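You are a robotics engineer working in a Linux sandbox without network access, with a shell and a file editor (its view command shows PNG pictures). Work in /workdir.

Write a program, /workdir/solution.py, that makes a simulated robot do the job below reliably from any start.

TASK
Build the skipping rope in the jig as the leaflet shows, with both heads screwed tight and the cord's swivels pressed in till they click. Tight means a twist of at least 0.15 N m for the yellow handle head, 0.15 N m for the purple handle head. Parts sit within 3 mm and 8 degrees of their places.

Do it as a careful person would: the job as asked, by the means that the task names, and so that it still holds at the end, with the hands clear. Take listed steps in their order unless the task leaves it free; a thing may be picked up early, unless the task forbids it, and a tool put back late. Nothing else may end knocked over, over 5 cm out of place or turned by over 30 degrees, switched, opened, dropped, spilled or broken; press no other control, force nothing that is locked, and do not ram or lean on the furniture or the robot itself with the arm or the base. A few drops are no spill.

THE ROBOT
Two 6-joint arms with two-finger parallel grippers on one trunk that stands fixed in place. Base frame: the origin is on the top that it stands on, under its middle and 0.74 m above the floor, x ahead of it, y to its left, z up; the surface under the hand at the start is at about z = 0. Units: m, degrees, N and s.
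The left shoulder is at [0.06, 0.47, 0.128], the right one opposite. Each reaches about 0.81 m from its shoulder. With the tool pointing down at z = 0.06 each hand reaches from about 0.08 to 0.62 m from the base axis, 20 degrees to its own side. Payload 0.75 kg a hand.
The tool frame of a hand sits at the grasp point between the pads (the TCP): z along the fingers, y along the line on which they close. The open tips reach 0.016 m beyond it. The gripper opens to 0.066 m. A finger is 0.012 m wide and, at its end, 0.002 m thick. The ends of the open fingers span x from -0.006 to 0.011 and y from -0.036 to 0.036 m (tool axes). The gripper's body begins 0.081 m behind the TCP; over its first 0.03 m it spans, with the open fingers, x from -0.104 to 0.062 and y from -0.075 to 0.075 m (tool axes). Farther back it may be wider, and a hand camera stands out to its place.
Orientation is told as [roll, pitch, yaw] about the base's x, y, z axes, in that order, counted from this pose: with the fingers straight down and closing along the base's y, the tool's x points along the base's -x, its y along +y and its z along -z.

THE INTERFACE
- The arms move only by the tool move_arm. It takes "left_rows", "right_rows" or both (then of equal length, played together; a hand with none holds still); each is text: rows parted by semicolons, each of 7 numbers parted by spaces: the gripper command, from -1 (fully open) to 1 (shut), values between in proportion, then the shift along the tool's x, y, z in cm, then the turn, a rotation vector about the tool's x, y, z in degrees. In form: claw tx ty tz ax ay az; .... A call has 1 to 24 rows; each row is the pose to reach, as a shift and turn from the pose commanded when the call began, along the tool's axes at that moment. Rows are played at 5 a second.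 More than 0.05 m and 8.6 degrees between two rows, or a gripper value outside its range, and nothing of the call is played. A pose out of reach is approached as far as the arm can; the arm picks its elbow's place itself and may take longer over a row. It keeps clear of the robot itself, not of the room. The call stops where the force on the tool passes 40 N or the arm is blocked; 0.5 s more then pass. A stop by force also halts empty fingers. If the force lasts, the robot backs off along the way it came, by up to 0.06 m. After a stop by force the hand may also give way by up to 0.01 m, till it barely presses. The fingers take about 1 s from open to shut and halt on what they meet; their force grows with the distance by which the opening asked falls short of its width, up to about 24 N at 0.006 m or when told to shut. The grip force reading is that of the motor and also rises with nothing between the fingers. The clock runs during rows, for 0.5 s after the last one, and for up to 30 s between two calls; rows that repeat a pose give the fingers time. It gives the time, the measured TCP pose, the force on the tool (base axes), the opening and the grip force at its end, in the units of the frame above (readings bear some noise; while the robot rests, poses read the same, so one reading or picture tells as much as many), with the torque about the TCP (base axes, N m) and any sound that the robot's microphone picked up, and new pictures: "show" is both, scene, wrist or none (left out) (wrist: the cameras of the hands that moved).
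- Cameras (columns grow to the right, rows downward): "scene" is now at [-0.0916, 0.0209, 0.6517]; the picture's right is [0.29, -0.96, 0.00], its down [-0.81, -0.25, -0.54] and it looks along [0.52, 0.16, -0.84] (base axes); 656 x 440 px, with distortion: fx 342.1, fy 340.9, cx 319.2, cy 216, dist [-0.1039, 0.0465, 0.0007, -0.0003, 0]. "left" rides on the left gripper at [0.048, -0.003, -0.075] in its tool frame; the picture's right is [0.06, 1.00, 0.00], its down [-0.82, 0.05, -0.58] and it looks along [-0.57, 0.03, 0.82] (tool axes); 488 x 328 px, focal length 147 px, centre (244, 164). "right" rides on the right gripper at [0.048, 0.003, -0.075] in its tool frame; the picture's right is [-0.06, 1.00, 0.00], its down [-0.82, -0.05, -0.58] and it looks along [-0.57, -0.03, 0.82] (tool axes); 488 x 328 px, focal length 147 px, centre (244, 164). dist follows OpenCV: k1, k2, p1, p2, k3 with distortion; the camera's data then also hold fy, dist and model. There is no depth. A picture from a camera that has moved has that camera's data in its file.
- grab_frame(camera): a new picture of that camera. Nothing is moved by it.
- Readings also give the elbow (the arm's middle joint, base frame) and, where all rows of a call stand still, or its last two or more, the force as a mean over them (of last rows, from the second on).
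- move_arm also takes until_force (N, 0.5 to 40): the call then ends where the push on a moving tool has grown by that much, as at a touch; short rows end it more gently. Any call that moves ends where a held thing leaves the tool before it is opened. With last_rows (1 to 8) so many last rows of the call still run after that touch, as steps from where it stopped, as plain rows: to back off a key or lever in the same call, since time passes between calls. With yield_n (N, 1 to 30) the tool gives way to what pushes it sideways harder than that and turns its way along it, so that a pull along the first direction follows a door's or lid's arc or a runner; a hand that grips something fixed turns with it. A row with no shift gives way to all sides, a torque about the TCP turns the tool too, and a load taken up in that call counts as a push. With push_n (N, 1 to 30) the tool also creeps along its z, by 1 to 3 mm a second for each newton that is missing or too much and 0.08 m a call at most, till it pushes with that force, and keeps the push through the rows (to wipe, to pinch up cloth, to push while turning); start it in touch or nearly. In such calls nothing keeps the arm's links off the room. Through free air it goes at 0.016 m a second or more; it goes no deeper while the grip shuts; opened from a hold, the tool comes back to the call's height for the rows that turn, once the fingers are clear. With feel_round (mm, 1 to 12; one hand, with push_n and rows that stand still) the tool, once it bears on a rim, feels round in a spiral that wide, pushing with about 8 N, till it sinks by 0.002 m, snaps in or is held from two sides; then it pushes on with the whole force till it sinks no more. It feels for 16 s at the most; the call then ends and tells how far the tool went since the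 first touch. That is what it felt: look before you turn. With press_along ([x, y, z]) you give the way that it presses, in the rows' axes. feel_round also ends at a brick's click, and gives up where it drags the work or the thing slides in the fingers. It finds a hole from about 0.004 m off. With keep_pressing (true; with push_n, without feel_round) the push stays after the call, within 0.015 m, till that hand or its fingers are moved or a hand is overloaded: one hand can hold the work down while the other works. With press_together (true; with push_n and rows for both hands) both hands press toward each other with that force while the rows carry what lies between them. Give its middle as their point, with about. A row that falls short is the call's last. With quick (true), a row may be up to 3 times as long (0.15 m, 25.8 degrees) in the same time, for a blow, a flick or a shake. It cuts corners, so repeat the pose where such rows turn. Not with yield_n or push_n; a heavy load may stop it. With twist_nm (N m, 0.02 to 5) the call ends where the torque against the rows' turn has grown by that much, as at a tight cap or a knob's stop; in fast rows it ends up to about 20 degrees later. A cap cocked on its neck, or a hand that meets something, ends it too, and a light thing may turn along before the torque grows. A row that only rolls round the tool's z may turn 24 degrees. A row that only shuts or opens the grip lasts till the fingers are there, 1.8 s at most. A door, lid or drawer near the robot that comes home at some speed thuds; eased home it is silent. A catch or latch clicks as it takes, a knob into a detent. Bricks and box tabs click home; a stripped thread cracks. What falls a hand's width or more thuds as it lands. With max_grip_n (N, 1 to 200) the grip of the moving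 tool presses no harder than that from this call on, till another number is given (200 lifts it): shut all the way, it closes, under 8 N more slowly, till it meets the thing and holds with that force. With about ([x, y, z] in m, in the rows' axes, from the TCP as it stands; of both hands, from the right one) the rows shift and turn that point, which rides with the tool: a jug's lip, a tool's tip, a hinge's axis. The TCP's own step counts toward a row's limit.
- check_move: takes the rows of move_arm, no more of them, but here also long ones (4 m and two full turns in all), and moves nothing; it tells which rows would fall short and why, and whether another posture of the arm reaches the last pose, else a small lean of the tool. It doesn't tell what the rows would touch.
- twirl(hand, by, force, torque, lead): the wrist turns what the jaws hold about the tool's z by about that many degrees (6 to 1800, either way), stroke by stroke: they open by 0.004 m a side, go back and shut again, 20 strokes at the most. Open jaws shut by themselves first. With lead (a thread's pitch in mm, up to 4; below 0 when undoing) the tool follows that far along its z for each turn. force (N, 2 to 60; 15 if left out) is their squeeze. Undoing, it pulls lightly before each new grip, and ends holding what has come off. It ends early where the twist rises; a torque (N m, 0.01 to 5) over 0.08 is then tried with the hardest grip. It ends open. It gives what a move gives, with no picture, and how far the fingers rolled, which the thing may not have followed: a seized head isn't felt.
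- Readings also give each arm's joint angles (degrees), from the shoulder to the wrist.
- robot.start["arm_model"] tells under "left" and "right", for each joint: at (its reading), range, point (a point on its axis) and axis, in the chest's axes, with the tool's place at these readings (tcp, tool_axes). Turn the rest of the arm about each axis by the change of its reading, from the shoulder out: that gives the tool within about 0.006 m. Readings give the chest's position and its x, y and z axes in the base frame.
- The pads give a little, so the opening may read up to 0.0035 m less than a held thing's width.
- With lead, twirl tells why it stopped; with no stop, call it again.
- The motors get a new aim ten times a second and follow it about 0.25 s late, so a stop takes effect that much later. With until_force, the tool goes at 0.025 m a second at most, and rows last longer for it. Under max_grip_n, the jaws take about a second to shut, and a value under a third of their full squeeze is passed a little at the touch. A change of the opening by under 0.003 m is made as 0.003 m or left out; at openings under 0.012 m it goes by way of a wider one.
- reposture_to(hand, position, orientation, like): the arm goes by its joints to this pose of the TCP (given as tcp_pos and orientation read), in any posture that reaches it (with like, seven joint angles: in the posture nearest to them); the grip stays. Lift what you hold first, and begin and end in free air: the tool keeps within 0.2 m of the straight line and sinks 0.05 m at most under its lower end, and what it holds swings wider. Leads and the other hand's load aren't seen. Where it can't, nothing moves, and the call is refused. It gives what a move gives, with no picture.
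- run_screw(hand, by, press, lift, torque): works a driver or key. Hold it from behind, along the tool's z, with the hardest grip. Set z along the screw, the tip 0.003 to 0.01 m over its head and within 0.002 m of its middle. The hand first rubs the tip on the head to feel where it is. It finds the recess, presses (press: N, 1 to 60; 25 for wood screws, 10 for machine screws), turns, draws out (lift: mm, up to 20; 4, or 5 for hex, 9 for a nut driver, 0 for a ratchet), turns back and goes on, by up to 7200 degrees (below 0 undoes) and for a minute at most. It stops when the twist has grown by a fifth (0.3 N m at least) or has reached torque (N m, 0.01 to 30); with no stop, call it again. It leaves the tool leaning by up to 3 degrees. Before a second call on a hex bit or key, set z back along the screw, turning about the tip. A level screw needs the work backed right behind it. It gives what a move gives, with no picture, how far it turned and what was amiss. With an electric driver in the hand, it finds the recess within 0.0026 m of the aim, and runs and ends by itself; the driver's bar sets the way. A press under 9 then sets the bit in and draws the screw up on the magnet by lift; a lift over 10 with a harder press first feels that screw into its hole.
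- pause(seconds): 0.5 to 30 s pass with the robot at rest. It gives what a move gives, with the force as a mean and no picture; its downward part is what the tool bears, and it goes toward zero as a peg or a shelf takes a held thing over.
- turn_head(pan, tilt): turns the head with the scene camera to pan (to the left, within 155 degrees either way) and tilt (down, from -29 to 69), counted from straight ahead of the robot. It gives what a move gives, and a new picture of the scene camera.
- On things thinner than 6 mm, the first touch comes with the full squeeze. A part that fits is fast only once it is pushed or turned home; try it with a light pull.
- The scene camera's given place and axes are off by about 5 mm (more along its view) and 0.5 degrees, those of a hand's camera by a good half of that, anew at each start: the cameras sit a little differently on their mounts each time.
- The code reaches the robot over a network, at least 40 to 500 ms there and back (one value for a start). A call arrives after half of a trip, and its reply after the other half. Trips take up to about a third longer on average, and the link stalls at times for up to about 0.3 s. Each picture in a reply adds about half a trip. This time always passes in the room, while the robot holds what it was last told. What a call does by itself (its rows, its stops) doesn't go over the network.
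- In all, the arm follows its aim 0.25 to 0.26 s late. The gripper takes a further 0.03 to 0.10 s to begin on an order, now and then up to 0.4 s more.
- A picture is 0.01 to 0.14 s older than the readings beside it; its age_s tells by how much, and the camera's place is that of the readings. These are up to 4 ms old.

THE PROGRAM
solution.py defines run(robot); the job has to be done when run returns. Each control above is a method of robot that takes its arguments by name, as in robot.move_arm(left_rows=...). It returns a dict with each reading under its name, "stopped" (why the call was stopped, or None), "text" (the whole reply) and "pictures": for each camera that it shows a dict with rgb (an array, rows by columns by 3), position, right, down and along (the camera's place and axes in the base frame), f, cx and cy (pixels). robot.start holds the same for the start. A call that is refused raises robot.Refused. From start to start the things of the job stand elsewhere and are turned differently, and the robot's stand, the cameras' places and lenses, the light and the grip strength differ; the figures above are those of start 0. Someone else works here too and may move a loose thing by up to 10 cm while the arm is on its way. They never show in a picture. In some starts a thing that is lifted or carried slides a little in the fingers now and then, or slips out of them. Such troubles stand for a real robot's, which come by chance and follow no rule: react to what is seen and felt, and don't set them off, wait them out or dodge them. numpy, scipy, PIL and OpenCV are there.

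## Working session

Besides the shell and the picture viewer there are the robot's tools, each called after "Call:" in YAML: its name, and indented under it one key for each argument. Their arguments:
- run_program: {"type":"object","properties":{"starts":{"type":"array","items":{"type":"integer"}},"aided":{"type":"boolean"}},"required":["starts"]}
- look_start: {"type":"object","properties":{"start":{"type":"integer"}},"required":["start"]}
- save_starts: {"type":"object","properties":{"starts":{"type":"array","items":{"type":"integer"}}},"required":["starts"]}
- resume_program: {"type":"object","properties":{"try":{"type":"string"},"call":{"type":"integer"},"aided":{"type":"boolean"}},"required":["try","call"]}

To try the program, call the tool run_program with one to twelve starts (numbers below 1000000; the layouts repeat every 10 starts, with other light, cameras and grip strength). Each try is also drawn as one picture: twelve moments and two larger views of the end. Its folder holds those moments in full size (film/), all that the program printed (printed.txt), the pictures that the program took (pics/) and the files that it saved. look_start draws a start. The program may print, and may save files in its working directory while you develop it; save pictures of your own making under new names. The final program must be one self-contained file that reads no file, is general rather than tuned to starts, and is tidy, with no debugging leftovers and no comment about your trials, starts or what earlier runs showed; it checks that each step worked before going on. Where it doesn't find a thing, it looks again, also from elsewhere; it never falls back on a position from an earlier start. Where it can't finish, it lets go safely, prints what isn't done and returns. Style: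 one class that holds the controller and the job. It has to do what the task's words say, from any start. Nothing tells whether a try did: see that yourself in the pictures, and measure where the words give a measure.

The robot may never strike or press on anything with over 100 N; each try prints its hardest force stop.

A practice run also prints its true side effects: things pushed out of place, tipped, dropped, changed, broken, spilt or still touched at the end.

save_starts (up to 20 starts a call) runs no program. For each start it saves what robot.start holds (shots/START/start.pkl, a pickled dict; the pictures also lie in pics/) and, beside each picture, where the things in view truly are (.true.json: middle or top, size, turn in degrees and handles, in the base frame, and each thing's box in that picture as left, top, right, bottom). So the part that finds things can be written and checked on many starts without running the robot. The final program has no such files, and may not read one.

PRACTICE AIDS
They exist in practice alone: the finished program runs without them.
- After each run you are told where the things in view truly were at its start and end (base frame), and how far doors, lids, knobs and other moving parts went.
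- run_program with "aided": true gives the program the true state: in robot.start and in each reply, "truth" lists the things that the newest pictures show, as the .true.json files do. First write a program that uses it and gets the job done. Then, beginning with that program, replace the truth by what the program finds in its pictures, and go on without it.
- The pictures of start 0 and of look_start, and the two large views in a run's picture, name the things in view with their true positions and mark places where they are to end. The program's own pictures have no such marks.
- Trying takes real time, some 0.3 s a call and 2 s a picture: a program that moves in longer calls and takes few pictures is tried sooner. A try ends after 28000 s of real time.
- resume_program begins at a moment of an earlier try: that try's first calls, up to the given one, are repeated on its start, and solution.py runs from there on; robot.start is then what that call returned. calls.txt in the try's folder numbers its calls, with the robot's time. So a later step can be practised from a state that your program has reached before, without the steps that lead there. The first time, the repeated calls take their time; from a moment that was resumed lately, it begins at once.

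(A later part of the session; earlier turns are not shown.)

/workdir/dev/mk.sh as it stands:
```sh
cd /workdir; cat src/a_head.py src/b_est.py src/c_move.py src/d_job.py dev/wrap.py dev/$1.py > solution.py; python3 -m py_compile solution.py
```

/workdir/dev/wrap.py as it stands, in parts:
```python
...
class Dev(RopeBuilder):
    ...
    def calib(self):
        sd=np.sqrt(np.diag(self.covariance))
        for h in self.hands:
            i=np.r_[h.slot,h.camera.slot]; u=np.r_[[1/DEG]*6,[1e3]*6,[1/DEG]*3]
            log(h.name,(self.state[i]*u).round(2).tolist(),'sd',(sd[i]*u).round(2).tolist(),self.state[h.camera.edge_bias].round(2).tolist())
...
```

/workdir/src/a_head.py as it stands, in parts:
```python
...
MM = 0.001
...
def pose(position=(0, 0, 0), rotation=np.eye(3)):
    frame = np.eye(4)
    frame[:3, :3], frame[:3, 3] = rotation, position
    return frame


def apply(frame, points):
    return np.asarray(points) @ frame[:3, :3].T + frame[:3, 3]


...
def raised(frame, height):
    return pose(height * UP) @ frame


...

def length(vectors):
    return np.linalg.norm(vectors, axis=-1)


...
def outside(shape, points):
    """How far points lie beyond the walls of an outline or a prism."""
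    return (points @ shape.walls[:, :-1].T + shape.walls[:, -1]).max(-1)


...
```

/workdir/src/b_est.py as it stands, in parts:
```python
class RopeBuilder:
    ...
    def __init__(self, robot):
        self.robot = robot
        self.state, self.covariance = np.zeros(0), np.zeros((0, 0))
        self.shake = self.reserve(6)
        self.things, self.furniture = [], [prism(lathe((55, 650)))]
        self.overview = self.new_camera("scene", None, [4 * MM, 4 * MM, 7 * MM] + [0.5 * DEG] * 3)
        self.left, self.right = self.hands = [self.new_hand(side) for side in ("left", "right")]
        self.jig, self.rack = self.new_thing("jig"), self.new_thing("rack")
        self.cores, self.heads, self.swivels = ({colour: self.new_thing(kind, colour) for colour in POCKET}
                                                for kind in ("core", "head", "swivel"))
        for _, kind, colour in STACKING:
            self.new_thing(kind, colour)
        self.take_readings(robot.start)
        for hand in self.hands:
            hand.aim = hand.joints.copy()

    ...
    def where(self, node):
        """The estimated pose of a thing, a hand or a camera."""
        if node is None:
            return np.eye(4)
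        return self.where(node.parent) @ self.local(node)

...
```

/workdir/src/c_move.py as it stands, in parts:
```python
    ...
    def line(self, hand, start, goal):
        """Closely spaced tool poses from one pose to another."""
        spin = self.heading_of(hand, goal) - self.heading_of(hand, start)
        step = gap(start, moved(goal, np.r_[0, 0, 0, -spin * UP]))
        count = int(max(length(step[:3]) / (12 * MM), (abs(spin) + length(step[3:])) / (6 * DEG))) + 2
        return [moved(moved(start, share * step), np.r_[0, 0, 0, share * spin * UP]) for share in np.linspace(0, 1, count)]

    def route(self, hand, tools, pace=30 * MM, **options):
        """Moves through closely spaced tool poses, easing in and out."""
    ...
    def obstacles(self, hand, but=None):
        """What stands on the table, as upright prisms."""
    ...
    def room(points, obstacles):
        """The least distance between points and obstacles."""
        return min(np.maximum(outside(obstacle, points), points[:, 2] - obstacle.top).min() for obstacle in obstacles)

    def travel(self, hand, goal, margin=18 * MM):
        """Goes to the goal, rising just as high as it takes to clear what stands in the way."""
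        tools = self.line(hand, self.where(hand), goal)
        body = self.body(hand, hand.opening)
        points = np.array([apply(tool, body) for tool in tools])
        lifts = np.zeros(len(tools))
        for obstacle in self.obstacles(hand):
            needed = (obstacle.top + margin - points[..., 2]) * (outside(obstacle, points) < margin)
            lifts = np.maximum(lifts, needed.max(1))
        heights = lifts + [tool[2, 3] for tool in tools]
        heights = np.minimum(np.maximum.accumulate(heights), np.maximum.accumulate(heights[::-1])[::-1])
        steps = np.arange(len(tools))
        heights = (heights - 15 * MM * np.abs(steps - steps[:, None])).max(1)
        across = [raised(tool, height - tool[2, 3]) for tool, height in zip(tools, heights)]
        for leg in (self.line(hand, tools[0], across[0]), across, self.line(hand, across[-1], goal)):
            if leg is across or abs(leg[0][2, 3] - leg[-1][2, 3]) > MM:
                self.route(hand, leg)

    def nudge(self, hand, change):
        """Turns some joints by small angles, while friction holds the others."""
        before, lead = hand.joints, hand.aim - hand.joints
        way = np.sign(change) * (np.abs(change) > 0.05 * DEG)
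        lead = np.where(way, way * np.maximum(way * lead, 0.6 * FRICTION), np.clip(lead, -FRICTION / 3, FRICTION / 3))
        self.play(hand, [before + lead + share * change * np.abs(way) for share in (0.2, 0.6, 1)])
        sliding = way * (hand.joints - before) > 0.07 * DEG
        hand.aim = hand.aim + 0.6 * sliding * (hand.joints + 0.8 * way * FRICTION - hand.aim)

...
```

```bash
cd /workdir && cut -c1-230 runs/012_start20/out.txt; python3 - <<'E'
p='src/c_move.py'; s=open(p).read()
a=s.index('    def travel('); b=s.index('    def nudge(')
s=s[:a]+'''    def travel(self, hand, goal, margin=18 * MM):
        """Goes to the goal: round what is tall, and just high enough over everything else."""
        start, body = self.where(hand), self.body(hand, hand.opening)
        tools = self.line(hand, start, goal)
        for tall in self.furniture:
            depths = ramped([max(0, 3 * MM - self.room(apply(tool, body), [tall])) for tool in tools])
            deepest = tools[depths.argmax()][:, 3]
            away = tall.walls[(tall.walls @ deepest).argmax(), :3] * [1, 1, 0]
            tools = [pose(depth * away) @ tool for tool, depth in zip(tools, depths)]
        tools = self.line(hand, start, tools[0]) + tools[1:-1] + self.line(hand, tools[-1], goal)
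        points, lifts = np.array([apply(tool, body) for tool in tools]), 0
        for obstacle in self.obstacles(hand)[len(self.furniture):]:
            needed = (obstacle.top + margin - points[..., 2]) * (outside(obstacle, points) < margin)
            lifts = np.maximum(lifts, needed.max(1))
        heights = lifts + np.array(tools)[:, 2, 3]
        heights = ramped(np.minimum(np.maximum.accumulate(heights), np.maximum.accumulate(heights[::-1])[::-1]))
        across = [raised(tool, height - tool[2, 3]) for tool, height in zip(tools, heights)]
        for leg in (self.line(hand, start, across[0]), across, self.line(hand, across[-1], goal)):
            if leg is across or abs(leg[0][2, 3] - leg[-1][2, 3]) > MM:
                self.route(hand, leg)

'''+s[b:]
open(p,'w').write(s)
p='src/a_head.py'; s=open(p).read()
s=s.replace('''def length(''','''def ramped(values):
    """The lowest sequence that stays above the given one and changes by 15 mm a step at most."""
    steps = np.arange(len(values))
    return (values - 15 * MM * np.abs(steps - steps[:, None])).max(1)


def length(''')
open(p,'w').write(s)
E
sed -i 's/prism(lathe((55, 650)))/prism(lathe((35, 650)))/' src/b_est.py; sed -i 's/np.sqrt(np.diag(self.covariance))/np.sqrt(np.abs(np.diag(self.covariance)))/' dev/wrap.py; sh dev/mk.sh x5
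```

```text
look 7 scene pswi:0.4
missing ['yellow head', 'purple head', 'purple ring', 'yellow ring'] finds [('purple ring', [488.0, 177.0], 0), ('yellow ring', [311.0, 530.0], 0), ('purple ring', [361.0, 427.0], 0), ('purple head', [442.0, 474.0], 0)] 13
look 7 scene pswi:0.4
look 8 left
look 10 left
look 12 left
look 14 left
look 17 left
look 19 left
look 21 left
look 23 right pswi:0.4
look 25 right pswi:0.3
left [0.47, -0.24, 0.16, -3.24, -2.64, -0.06, -18.3, -0.21, -1.7, 0.63, 1.78, -6.83, 0.37, -0.18, -0.21] sd [0.23, 0.1, 0.14, 0.04, 0.14, 0.1, 1.59, 1.63, 0.82, 0.16, 0.14, 0.3, 0.04, 0.06, 0.05] [-0.44, -0.26, -0.35, 0.17, -0.12,
right [-0.25, -0.41, -0.16, 1.62, 0.34, -1.42, -2.6, 1.76, -1.35, -1.57, 0.95, -1.85, -0.02, -0.11, -0.3] sd [0.4, 0.42, 0.55, 0.11, 0.53, 0.48, 3.36, 2.36, 2.94, 0.27, 0.26, 0.61, 0.08, 0.11, 0.08] [-0.46, -0.51, -0.37, 0.28, -0.
MARK survey 26
look 30 left
settle 6 calls err [ 0.1 -0.4 0. ] [0. 0.3 0.9]
```

Call:
run_program:
  starts: [20]
  aided: true

```text
start 20: the program crashed; ended at 816 s after 587 calls; force stops 0; side effects: none; picture: runs/013_start20/film.png
truly, at the start (base frame, m): yellow handle core middle [0.171, -0.078, 0.072], turned -57.0 degrees; purple handle core middle [0.138, -0.027, 0.072], turned -57.0 degrees; purple foam ring middle [0.187, 0.432, 0.009], turned -127.0 degrees; yellow foam ring middle [0.25, 0.513, 0.009], turned -87.0 degrees; purple foam ring middle [0.321, 0.307, 0.009], turned -94.0 degrees; yellow foam ring middle [0.387, 0.358, 0.009], turned -58.0 degrees; yellow foam ring middle [0.245, 0.424, 0.009], turned -69.0 degrees; purple foam ring middle [0.26, 0.293, 0.009], turned -85.0 degrees; yellow foam ring middle [0.323, 0.525, 0.009], turned -107.0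 degrees; purple foam ring middle [0.5, 0.174, 0.009], turned -66.0 degrees; yellow foam ring middle [0.376, 0.503, 0.009], turned -112.0 degrees; purple foam ring middle [0.373, 0.421, 0.009], turned -108.0 degrees; skip counter middle [0.462, 0.349, 0.017], turned -67.0 degrees; yellow handle head middle [0.459, 0.294, 0.019], turned -94.0 degrees; yellow swivel middle [0.204, -0.128, 0.026], turned -57.0 degrees; purple handle head middle [0.455, 0.469, 0.019], turned -88.0 degrees
truly, at the end (base frame, m): yellow handle core middle [0.338, 0.188, 0.076], turned 0.0 degrees; purple handle core middle [0.338, 0.092, 0.076], turned 0.0 degrees; purple foam ring middle [0.187, 0.432, 0.009], turned -127.0 degrees; yellow foam ring middle [0.337, 0.188, 0.091], turned -146.0 degrees; purple foam ring middle [0.338, 0.188, 0.04], turned -117.0 degrees; yellow foam ring middle [0.338, 0.092, 0.041], turned -83.0 degrees; yellow foam ring middle [0.338, 0.188, 0.057], turned -107.0 degrees; purple foam ring middle [0.338, 0.187, 0.074], turned -90.0 degrees; yellow foam ring middle [0.338, 0.092, 0.109], turned -167.0 degrees; purple foam ring middle [0.338, 0.092, 0.058], turned -81.0 degrees; yellow foam ring middle [0.338, 0.092, 0.075], turned -175.0 degrees; purple foam ring middle [0.338, 0.092, 0.092], turned -152.0 degrees; skip counter middle [0.338, 0.188, 0.117], turned -161.0 degrees; yellow handle head middle [0.459, 0.294, 0.019], turned -94.0 degrees; yellow swivel middle [0.204, -0.127, 0.026], turned -57.0 degrees; purple handle head middle [0.455, 0.469, 0.019], turned -88.0 degrees
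Traceback (most recent call last):
  File "solution.py", line 1208, in run
    log('STEP',s); t=b.stack(*s); log('stacked',ps(b.local(t)),round(t.support,2),round(t.shown,2))
                     ~~~~~~~^^^^
  File "solution.py", line 1113, in stack
    self.fetch(hand, thing, [seat(HEIGHT["core"])] if kind == "counter" else [])
    ~~~~~~~~~~^^^^^^^^^^^^^^^^^^^^^^^^^^^^^^^^^^^^^^^^^^^^^^^^^^^^^^^^^^^^^^^^^^
  File "solution.py", line 1035, in fetch
    self.glide(hand, raised(self.where(hand), 30 * MM), 10 * MM)
    ~~~~~~~~~~^^^^^^^^^^^^^^^^^^^^^^^^^^^^^^^^^^^^^^^^^^^^^^^^^^
  File "solution.py", line 802, in glide
    return self.route(hand, self.line(hand, self.where(hand), goal), pace, **options)
           ~~~~~~~~~~^^^^^^^^^^^^^^^^^^^^^^^^^^^^^^^^^^^^^^^^^^^^^^^^^^^^^^^^^^^^^^^^
  File "solution.py", line 798, in route
    reply = self.follow(hand, np.transpose(joints), **options)
  File "solution.py", line 767, in follow
    reply = self.play(hand, aims, **options)
  File "solution.py", line 754, in play
    reply = self.take_readings(self.robot.move_arm(**{hand.name + "_rows": ";".join(rows)}, **options))
                               ~~~~~~~~~~~~~~~~~~~^^^^^^^^^^^^^^^^^^^^^^^^^^^^^^^^^^^^^^^^^^^^^^^^^^^^
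  File "solution.py", line 1153, in call
    o=getattr(s.r,name)(**k); s.n+=1
Refused: row 1 steps farther than a row can; nothing moved
```

```bash
cd /workdir; R=runs/013_start20; grep -E "STEP|dip|stacked|hovering|>" $R/out.txt | cut -c1-110; grep settle $R/out.txt | awk '{printf "%s ",$2}'; echo; tail -5 $R/out.txt | cut -c1-200; tail -20 $R/rc.txt | cut -c1-130 | sed -n '1,6p;17,20p'
```

```text
hovering purple core [-0.1 0. 1.3] at [331.4 96.3 29.6]
dip 11.8 sunk 13.4 in 15 [ 0.1 -1.4 0.6]
hovering yellow core [-0.6 -0.3 1.3] at [329.9 191.9 29.6]
dip 11.8 sunk 12.5 in 14 [0.8 0.6 0.6]
STEP ('yellow', 'ring', 'purple')
hovering purple ring [-0.4 -0.6 -0.7] at [330.1 191.5 146.3]
dip 6.8 sunk 7.6 in 5 [-1. 0.9 -0.5]
stacked [ 0.3 -0.1 24.6] t[0. 0.] h-90 0.93 0.76
STEP ('purple', 'ring', 'yellow')
hovering yellow ring [ 0. -0.8 0.9] at [331. 94.6 148.4]
dip 8.4 sunk 10.1 in 10 [-2.6 2.6 -0.5]
stacked [ 0.4 0.7 23.7] t[0. 0.] h-90 0.98 0.76
STEP ('yellow', 'ring', 'yellow')
hovering yellow ring [-0.8 -0.2 0.8] at [329.4 191.6 147.8]
dip 8.3 sunk 8.6 in 9 [-0.3 1.4 1. ]
stacked [ 0.3 0. 41.3] t[0. 0.] h-90 1.0 0.37
STEP ('purple', 'ring', 'purple')
hovering purple ring [0.5 0.1 0.5] at [331.3 95.5 148.2]
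dip 8.0 sunk 12.0 in 14 [-0.3 1.2 -0.1]
stacked [-0.1 0.3 40.8] t[0. 0.] h-90 1.0 0.4
STEP ('yellow', 'ring', 'purple')
hovering purple ring [-0.1 -0.5 0.1] at [330.1 191.1 146.9]
dip 7.6 sunk 7.8 in 6 [-0.9 -0.2 0.5]
stacked [ 0.2 -0.3 58.4] t[0. 0.] h-90 1.0 0.64
STEP ('purple', 'ring', 'yellow')
hovering yellow ring [-0.5 -0.8 -0.8] at [330.1 94.5 147.1]
dip 6.7 sunk 6.8 in 5 [-1.3 1.4 -0.3]
stacked [-0.1 -0.2 57.6] t[0. 0.] h-90 0.98 0.63
STEP ('yellow', 'ring', 'yellow')
hovering yellow ring [ 0.4 0.3 -0.2] at [330.5 191.8 146.6]
dip 7.3 sunk 7.6 in 8 [-1.2 0.2 0.8]
stacked [-0.5 0.1 74.8] t[0. 0.] h-90 1.0 0.54
STEP ('purple', 'ring', 'purple')
hovering purple ring [-0.4 -0.6 -0.7] at [330. 94.5 147.3]
dip 6.8 sunk 9.7 in 8 [-2.4 2.2 -0.6]
stacked [-0.4 0.5 74.4] t[0. 0.] h-90 1.0 0.53
STEP ('yellow', 'counter', 'white')
hovering white counter [ 0.2 -0.2 0.2] at [330.8 191.8 146.9]
dip 7.7 sunk 8.2 in 8 [-0.5 0.6 -0.3]
stacked [-0.5 -0.1 92.6] t[0. 0.] h-90 0.76 1.0
STEP ('purple', 'ring', 'yellow')
hovering yellow ring [-0.3 -0.6 -0.5] at [330.7 95.1 147.1]
dip 7.0 sunk 7.4 in 9 [ 1. -0.6 0.4]
stacked [ 0.3 0.5 91.4] t[0. 0.] h-90 1.0 0.63
STEP ('purple', 'ring', 'purple')
> 570 798.6 move_arm left {} [0.183, 0.4266, 0.0484] F[0.3, 0.2, 0.4] M[0.05, 0.06, -0.04] w0.0437 g0.0 ["left
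> 571 799.4 move_arm left {} [0.1828, 0.4266, 0.0482] F[0.8, 0.0, 2.0] M[0.03, 0.07, -0.05] w0.0437 g0.1 ["lef
> 572 800.3 move_arm left {} [0.1826, 0.4267, 0.048] F[0.3, 0.1, 1.1] M[0.01, 0.03, -0.01] w0.0437 g0.1 ["left
> 573 801.1 move_arm left {} [0.1825, 0.4267, 0.0479] F[0.1, -0.7, -0.2] M[0.02, 0.04, 0.0] w0.0437 g0.0 ["lef
> 574 802.0 move_arm left {} [0.1826, 0.4268, 0.0479] F[0.7, 0.2, 0.7] M[0.06, 0.08, 0.01] w0.0437 g0.1 ["left
> 575 802.8 move_arm left {} [0.1824, 0.4269, 0.0478] F[0.1, -0.2, 1.6] M[0.02, 0.06, 0.0] w0.0437 g0.0 ["left
> 576 803.6 move_arm left {} [0.1823, 0.4269, 0.0477] F[0.5, -0.3, 0.7] M[0.04, 0.09, -0.01] w0.0437 g0.1 ["le
> 577 804.5 move_arm left {} [0.1822, 0.4269, 0.0476] F[-0.9, 0.3, 1.0] M[0.06, 0.04, -0.03] w0.0437 g0.1 ["le
> 578 805.3 move_arm left {} [0.1821, 0.427, 0.0475] F[-0.1, -0.2, 0.9] M[0.03, 0.04, 0.0] w0.0437 g0.0 ["left
> 579 806.1 move_arm left {} [0.1821, 0.427, 0.0472] F[0.2, -0.3, 1.1] M[0.03, 0.07, 0.02] w0.0437 g0.2 ["left
> 580 807.0 move_arm left {} [0.182, 0.427, 0.0472] F[-0.9, -0.1, 0.6] M[0.04, 0.02, -0.01] w0.0437 g0.0 ["lef
> 581 808.0 move_arm left {} [0.1819, 0.427, 0.0471] F[0.5, -0.5, 0.7] M[0.06, 0.05, 0.0] w0.0437 g0.0 ["left 
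> 582 808.8 move_arm left {} [0.1823, 0.4266, 0.0469] F[0.7, 0.2, 1.2] M[0.01, 0.06, 0.02] w0.0437 g0.1 ["left
> 583 809.7 move_arm left {} [0.1816, 0.4266, 0.0463] F[-0.3, 0.6, 0.9] M[0.03, 0.06, -0.01] w0.0437 g0.0 ["le
> 584 810.7 move_arm left {} [0.1815, 0.4266, 0.0462] F[1.4, -0.5, -0.3] M[0.0, -0.01, -0.01] w0.0437 g0.1 ["l
5 3 1 12 4 7 4 2 6 5 8 2 2 3 3 6 14 4 1 1 1 4 1 1 3 6 1 2 4 1 2 12 1 0 2 2 1 4 1 5 7 11 14 
> 581 808.0 move_arm left {} [0.1819, 0.427, 0.0471] F[0.5, -0.5, 0.7] M[0.06, 0.05, 0.0] w0.0437 g0.0 ["left hand out of reach, approached as far as the arm can: row 2 (row 2: the arm would meet the 
> 582 808.8 move_arm left {} [0.1823, 0.4266, 0.0469] F[0.7, 0.2, 1.2] M[0.01, 0.06, 0.02] w0.0437 g0.1 ["left hand out of reach, approached as far as the arm can: row 1 (row 1: the arm would meet the
> 583 809.7 move_arm left {} [0.1816, 0.4266, 0.0463] F[-0.3, 0.6, 0.9] M[0.03, 0.06, -0.01] w0.0437 g0.0 ["left hand out of reach, approached as far as the arm can: row 1 (row 1: the arm would meet t
> 584 810.7 move_arm left {} [0.1815, 0.4266, 0.0462] F[1.4, -0.5, -0.3] M[0.0, -0.01, -0.01] w0.0437 g0.1 ["left hand out of reach, approached as far as the arm can: row 2 (row 2: the arm would meet 
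settle 14 calls err [-3.4 -2.2 26.2] [-0.8 0.1 -0.1]
566 790.3 move_arm left {'max_grip_n': 200} [0.3381, 0.0993, 0.1685] F[-0.4, 0.1, -2.6] M[-0.02, -0.06, 0.02] w0.0437 g0.1 
567 791.5 move_arm left {} [0.3375, 0.1, 0.1788] F[-0.8, -0.4, -1.2] M[-0.03, -0.06, 0.01] w0.0437 g0.0 
568 796.7 move_arm left {} [0.1855, 0.4278, 0.0756] F[2.6, 0.5, 0.3] M[-0.08, -0.05, 0.05] w0.0437 g0.1 
570 798.6 move_arm left {} [0.183, 0.4266, 0.0484] F[0.3, 0.2, 0.4] M[0.05, 0.06, -0.04] w0.0437 g0.0 ["left hand out of reach, ap
571 799.4 move_arm left {} [0.1828, 0.4266, 0.0482] F[0.8, 0.0, 2.0] M[0.03, 0.07, -0.05] w0.0437 g0.1 ["left hand out of reach, a
572 800.3 move_arm left {} [0.1826, 0.4267, 0.048] F[0.3, 0.1, 1.1] M[0.01, 0.03, -0.01] w0.0437 g0.1 ["left hand out of reach, ap
583 809.7 move_arm left {} [0.1816, 0.4266, 0.0463] F[-0.3, 0.6, 0.9] M[0.03, 0.06, -0.01] w0.0437 g0.0 ["left hand out of reach, 
584 810.7 move_arm left {} [0.1815, 0.4266, 0.0462] F[1.4, -0.5, -0.3] M[0.0, -0.01, -0.01] w0.0437 g0.1 ["left hand out of reach,
585 814.8 move_arm left {'max_grip_n': 5} [0.1817, 0.426, 0.0459] F[0.4, -1.6, 0.2] M[0.02, 0.01, 0.0] w0.0 g22.5 
586 816.2 move_arm left {'max_grip_n': 200} [0.1813, 0.4263, 0.0462] F[1.5, 0.6, 0.5] M[-0.03, 0.02, -0.01] w0.0444 g0.1 
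```

```bash
cd /workdir && ls && ls src dev runs && wc -l src/* dev/* && cat src/a_head.py
```

```text
__pycache__
dev
pics
runs
shots
solution.py
src
start0
v
dev:
a1.py
a2.py
a3.py
a4.py
base.py
base2.py
bundle.py
cal_004_start0.pkl
cal_004_start3.pkl
cal_004_start8.pkl
e1.py
e2.py
e3.py
e4.py
fit.py
geo.py
lay.pkl
mk.sh
mont.py
off.py
prof.py
prof2.py
raw.py
t1.py
t2.py
t3.py
t4.py
wrap.py
x1.py
x2.py
x3.py
x4.py
x5.py

runs:
002_start8
003_start8
004_start0
004_start3
004_start8
005_start18
006_start18
007_start18
008_start18
009_start18
010_start18
011_start18
012_start20
013_start20

src:
a_head.py
b_est.py
c_move.py
d_job.py
   272 src/a_head.py
   472 src/b_est.py
   168 src/c_move.py
   229 src/d_job.py
    18 dev/a1.py
    54 dev/a2.py
    32 dev/a3.py
    47 dev/a4.py
    40 dev/base.py
    19 dev/base2.py
   147 dev/bundle.py
  1022 dev/cal_004_start0.pkl
  1016 dev/cal_004_start3.pkl
   904 dev/cal_004_start8.pkl
    17 dev/e1.py
    16 dev/e2.py
    16 dev/e3.py
    23 dev/e4.py
    37 dev/fit.py
    57 dev/geo.py
     1 dev/lay.pkl
     1 dev/mk.sh
    18 dev/mont.py
    12 dev/off.py
    28 dev/prof.py
    48 dev/prof2.py
     9 dev/raw.py
    24 dev/t1.py
    22 dev/t2.py
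    17 dev/t3.py
    17 dev/t4.py
    60 dev/wrap.py
    18 dev/x1.py
    40 dev/x2.py
    31 dev/x3.py
    21 dev/x4.py
     8 dev/x5.py
  4981 total
"""Builds the skipping rope in its jig, in the order of the leaflet.

One Kalman estimate holds the errors of both arms and of the cameras together
with the poses of all things. Each picture refines it by fitting the outlines of
the things' known shapes, and all moves are planned in the frame so corrected.
Lengths are in metres and angles in radians; a pose is a 4 x 4 matrix.
"""
import itertools
from types import SimpleNamespace as Record

import cv2
import numpy as np
from scipy.spatial.transform import Rotation

MM = 0.001
DEG = np.pi / 180
UP = np.array([0.0, 0.0, 1.0])
JOINTS = [0, 1, 3, 4, 5, 6]     # the real ones among the seven that are reported
FRICTION = np.array([0.18, 0.55, 0.42, 0.25, 0.22, 0.25]) * DEG     # how far each joint trails its aim
OPEN = 66 * MM


# ------------------------------------------------------------------ geometry

def turn(vector):
    """The rotation matrix of a rotation vector."""
    return cv2.Rodrigues(np.array(vector, float))[0]


def pose(position=(0, 0, 0), rotation=np.eye(3)):
    frame = np.eye(4)
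    frame[:3, :3], frame[:3, 3] = rotation, position
    return frame


def apply(frame, points):
    return np.asarray(points) @ frame[:3, :3].T + frame[:3, 3]


def gap(first, second):
    """The shift and the rotation vector that lead from one pose to another."""
    rotation = Rotation.from_matrix(second[:3, :3] @ first[:3, :3].T)
    return np.r_[second[:3, 3] - first[:3, 3], rotation.as_rotvec()]


def moved(frame, step):
    """A pose after a step of the kind that gap returns."""
    return pose(frame[:3, 3] + step[:3], turn(step[3:6]) @ frame[:3, :3])


def raised(frame, height):
    return pose(height * UP) @ frame


def standing(position, heading=0.0):
    return pose(position, turn(heading * UP))


def pointing(position, heading, lean=0.0):
    """A tool pose with the fingers down, or leaning out towards the heading."""
    return pose(position, turn(heading * UP) @ turn([0, -lean, 0]) @ np.diag([-1.0, 1.0, -1.0]))


def bearing(vector):
    return np.arctan2(vector[1], vector[0])


def tilt(frame):
    return np.arccos(np.clip(frame[2, 2], -1, 1))


def wrapped(angle, period=2 * np.pi):
    return (angle + period / 2) % period - period / 2


def ramped(values):
    """The lowest sequence that stays above the given one and changes by 15 mm a step at most."""
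    steps = np.arange(len(values))
    return (values - 15 * MM * np.abs(steps - steps[:, None])).max(1)


def length(vectors):
    return np.linalg.norm(vectors, axis=-1)


# -------------------------------------------------------------------- shapes

def lathe(*profile):
    """Points of a round solid, from (radius, height) pairs in mm."""
    angles = np.linspace(0, 2 * np.pi, 48, endpoint=False)
    return np.array([[r * np.cos(a), r * np.sin(a), z] for r, z in profile for a in angles]) * MM


def block(xs, ys, zs):
    """Corners of a box, from its extents in mm."""
    return np.array(list(itertools.product(xs, ys, zs))) * MM


# A shape is a list of convex pieces, each with the tone by which its outline is found:
# "own" is the thing's colour, "any" takes whatever contrast there is, and "bore" is one end of a through hole.
SHAPES = {
    "jig": [(block((-85, 85), (-34.9, 34.9), (25.9,)), "any"),
            (block((-63.2, -32.8), (-30.2, -19.8), (26,)), "yellow"),
            (block((32.8, 63.2), (-30.2, -19.8), (26,)), "purple"),
            (block((-85, 85), (-35, 35), (0, 26)), None), (block((-103, 103), (-12, 12), (0, 6)), None)],
    "rack": [(block((-120.2, 110.2), (-30.1, 30.1), (0, 20.2)), "wood")],
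    "core": [(lathe((15, 20), (15, 24)), "own"),
             (lathe((7.7, 24), (7.7, 124.8)), "own"),
             (lathe((6.6, 124.8), (6.6, 136.2), (5.6, 137)), "own"),
             (block((-11, 11), (-11, 11), (0, 20)), "own")],
    "ring": [(lathe((13.6, 0), (15, 1.5), (15, 15.5), (13.7, 17)), "own"),
             (lathe((8.7, 0.7)), "bore"), (lathe((8.7, 16.3)), "bore")],
    "counter": [(lathe((16.4, 0), (16.9, 1), (16.9, 33), (16.4, 34)), "own"), (lathe((8.7, 33.1)), "any")],
    "head": [(lathe((15.7, 0), (15.5, 34.9), (11.8, 38)), "own"), (lathe((3.3, 36.7)), "any")],
    "swivel": [(lathe((7.5, 9), (8.45, 10.5), (8.45, 25.3), (5.3, 30)), "own"),
               (lathe((2.5, 0), (2.5, 9)), None)],
}
HEIGHT = {"jig": 26 * MM, "rack": 20 * MM, "core": 137 * MM, "ring": 17 * MM, "counter": 34 * MM,
          "head": 38 * MM, "swivel": 30 * MM}
POCKET = {"yellow": np.array([-48, 0, 7.8]) * MM, "purple": np.array([48, 0, 7.8]) * MM}
RACK_SLOTS = {("core", "purple"): (-90, 0, 4), ("core", "yellow"): (-30, 0, 4),
              ("swivel", "yellow"): (30, 0, 11), ("swivel", "purple"): (90, 0, 11)}
FLANGE, THREAD_START, HEAD_SEAT = 24 * MM, 134.5 * MM, 126.3 * MM      # heights on a core
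SWIVEL_SEAT = 29 * MM                                                   # height of the pin's tip in a head

# The leaflet's steps 3 to 8: (handle, part, colour of the part).
STACKING = [("yellow", "ring", "purple"), ("purple", "ring", "yellow"),
            ("yellow", "ring", "yellow"), ("purple", "ring", "purple"),
            ("yellow", "ring", "purple"), ("purple", "ring", "yellow"),
            ("yellow", "ring", "yellow"), ("purple", "ring", "purple"),
            ("yellow", "counter", "white"), ("purple", "ring", "yellow"),
            ("purple", "ring", "purple")]

# How parts are taken: at which height, how far the grasp point stays short of it, jaw width, force and leans.
GRIPS = {
    "core": Record(height=95 * MM, short=0, width=44 * MM, force=200, leans=(32, 40)),
    "ring": Record(height=18.5 * MM, short=0, width=44 * MM, force=5, leans=(0,)),
    "counter": Record(height=21 * MM, short=0, width=48 * MM, force=200, leans=(0,)),
    "head": Record(height=21 * MM, short=0, width=45 * MM, force=200, leans=(0,)),
    "swivel": Record(height=20 * MM, short=8 * MM, width=30 * MM, force=200, leans=(20, 30, 40, 48)),
}

# The fixtures from above: (tone, heights, middle, half sizes, corner radius, wall), in mm.
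FOOTPRINTS = {
    "jig": [("yellow", (26,), (-48, -25), (15, 5), 0, 9), ("purple", (26,), (48, -25), (15, 5), 0, 9)],
    "rack": [("wood", (2, 19), (-5, 0), (115, 30), 0, 12), ("purple", (26,), (-90, 0), (0, 0), 15, 15)],
}
TABLE = np.stack(np.meshgrid(np.arange(-40, 720, 2), np.arange(-500, 820, 2), [0], indexing="ij"), -1)[:, :, 0] * MM
TONES = {"yellow": -0.45, "purple": -0.3, "wood": -0.35, "dark": 0.3, "white": -0.15, "any": -0.1}  # with edge offsets

FINGER = np.array([[7.8, 3.47, 16], [17.71, 21.7, -30], [-2.61, 0.84, 15], [-21.85, 5.92, -40]]) * MM
KNUCKLE = np.vstack([block((-24, 25), (6, 46), (-42, -62)), FINGER[[1, 3]]])
PALM = block((-45, 35), (-75, 75), (-78, -200))
JAW = np.vstack([KNUCKLE] + [block((-6 - 0.3 * back, 2, 9 + 0.2 * back), (0, 3 + 0.42 * back), (16 - back,))
                             for back in range(0, 60, 7)])
GRIPPER = block(range(-104, 70, 19), range(-76, 77, 19), (-78, -130))


# ------------------------------------------------------------------ pictures

def tone_of(colours, tone):
    """How much white-balanced colours have of a tone, from 0 to 1."""
    red, green, blue = np.moveaxis(colours, -1, 0)
    level = np.maximum(np.maximum(red, green), blue) + 20
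    if tone == "yellow":
        amount = (np.minimum(green, red) - blue) / level * 2 - 0.2
    elif tone == "purple":
        amount = (np.minimum(1.15 * red, blue) - green) / level / 0.3
    elif tone == "wood":
        amount = (red - blue) / level / 0.3
    elif tone == "white":
        warmth, greenness = (red - blue) / level, (green - (red + blue) / 2) / level
        amount = np.min([10 * warmth + 1.25, 3 - 10 * warmth, 2.5 - 35 * np.abs(greenness), (level - 75) / 30], 0)
    else:
        amount = (150 - level) / 70
    return np.clip(amount, 0, 1)


def sample(image, pixels, method=cv2.INTER_LINEAR):
    """The image's values at a two-dimensional array of pixel positions."""
    return cv2.remap(image, pixels.astype(np.float32), None, method, borderMode=cv2.BORDER_REPLICATE)


def project(view, points):
    """Pixels of points that are given in the camera's own frame."""
    flat = points[..., :2] / np.maximum(points[..., 2:], MM)
    x, y = flat[..., 0], flat[..., 1]
    k1, k2, p1, p2, k3 = view.distortion
    r2 = np.minimum(x * x + y * y, 4)
    skew = np.stack([2 * p1 * x * y + p2 * (r2 + 2 * x * x), p1 * (r2 + 2 * y * y) + 2 * p2 * x * y], -1)
    return (flat * (1 + r2 * (k1 + r2 * (k2 + r2 * k3)))[..., None] + skew) * view.focal + view.centre


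def in_picture(view, pixels):
    return np.all((pixels > 4) & (pixels < np.array(view.image.shape[1::-1]) - 5), axis=-1)


def trace(view, points):
    """The outline of a convex piece in the camera's frame: evenly spaced points with their normals."""
    pixels = project(view, points)
    order = cv2.convexHull(pixels.astype(np.float32), returnPoints=False)[:, 0]
    corners, starts, ends = pixels[order], points[order], points[np.roll(order, -1)]
    sides = np.roll(corners, -1, 0) - corners
    spans = length(sides) + 1e-9
    normals = sides[:, ::-1] * [1, -1] / spans[:, None]
    walked = np.r_[0, np.cumsum(spans)]
    stops = np.linspace(0, walked[-1], int(np.clip(walked[-1] / 2, 12, 160)), endpoint=False)
    side = np.searchsorted(walked, stops, "right") - 1
    share = (stops - walked[side]) / spans[side]
    share = share * starts[side, 2] / (share * starts[side, 2] + (1 - share) * ends[side, 2])
    spots = starts[side] + share[:, None] * (ends - starts)[side]
    return Record(spots=spots, pixels=project(view, spots), normals=normals[side], depth=length(points).mean(),
                  walls=np.c_[normals, -(normals * corners).sum(1)], corners=corners,
                  low=corners.min(0), high=corners.max(0))


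def prism(points, top=None, taper=0.0):
    """The upright prism around some points: its walls and its top."""
    corners = cv2.convexHull(np.float32(points[:, :2]))[:, 0]
    sides = np.roll(corners, -1, 0) - corners
    corners, sides = corners[length(sides) > MM / 2], sides[length(sides) > MM / 2]
    normals = sides[:, ::-1] * [1, -1] / length(sides)[:, None]
    walls = np.c_[normals, np.full(len(sides), taper), -(normals * corners).sum(1)]
    return Record(walls=walls, corners=np.pad(corners, [(0, 0), (0, 1)]), top=top or points[:, 2].max())


def outside(shape, points):
    """How far points lie beyond the walls of an outline or a prism."""
    return (points @ shape.walls[:, :-1].T + shape.walls[:, -1]).max(-1)


def paint(mask, pixels, value):
    """Fills the convex hull of some pixel positions."""
    cv2.fillConvexPoly(mask, cv2.convexHull(np.int32(np.clip(pixels, -4000, 4000) * 16)), value, shift=4)


def disc(radius):
    return cv2.getStructuringElement(cv2.MORPH_ELLIPSE, (2 * radius + 1, 2 * radius + 1))


def sum_over(image, mask):
    return cv2.filter2D(np.float32(image), -1, np.float32(mask), borderType=cv2.BORDER_CONSTANT)


def mean_over(image, mask):
    return sum_over(image, mask / mask.sum())


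def find_edges(image, outline, reach):
    """For each point of an outline: how far out the edge lies, in pixels, and whether there is one."""
    offsets = np.arange(-reach - 3, reach + 3.01, 0.25)
    strips = sample(image, outline.pixels[:, None] + outline.normals[:, None] * offsets[:, None], cv2.INTER_CUBIC)
    plain = outline.tone in ("any", "white")
    levels = strips / 70 if plain else tone_of(strips, outline.tone)
    at = np.arange(12, len(offsets) - 12)
    contrast = levels[:, at - 3] + levels[:, at - 6] - levels[:, at + 3] - levels[:, at + 6]
    if plain:
        contrast = length(contrast)
    best = at[contrast.argmax(1)]
    window = np.arange(len(best))[:, None], best[:, None] + np.arange(-9, 10)

    def halfway(values):
        rise = (values - values[:, :1]) / (values[:, -1:] - values[:, :1] + 1e-6)
        return offsets[best + 9] + 0.125 - np.clip(2 * rise - 0.5, 0, 1).sum(1) / 4

    colours = strips[window]
    edges = halfway((colours * (colours[:, -2] - colours[:, 1])[:, None]).sum(2))
    if outline.tone in POCKET:
        edges = (edges + halfway(levels[window])) / 2
    return edges, (contrast.max(1) > 0.65) & (best > at[0]) & (best < at[-1])
```

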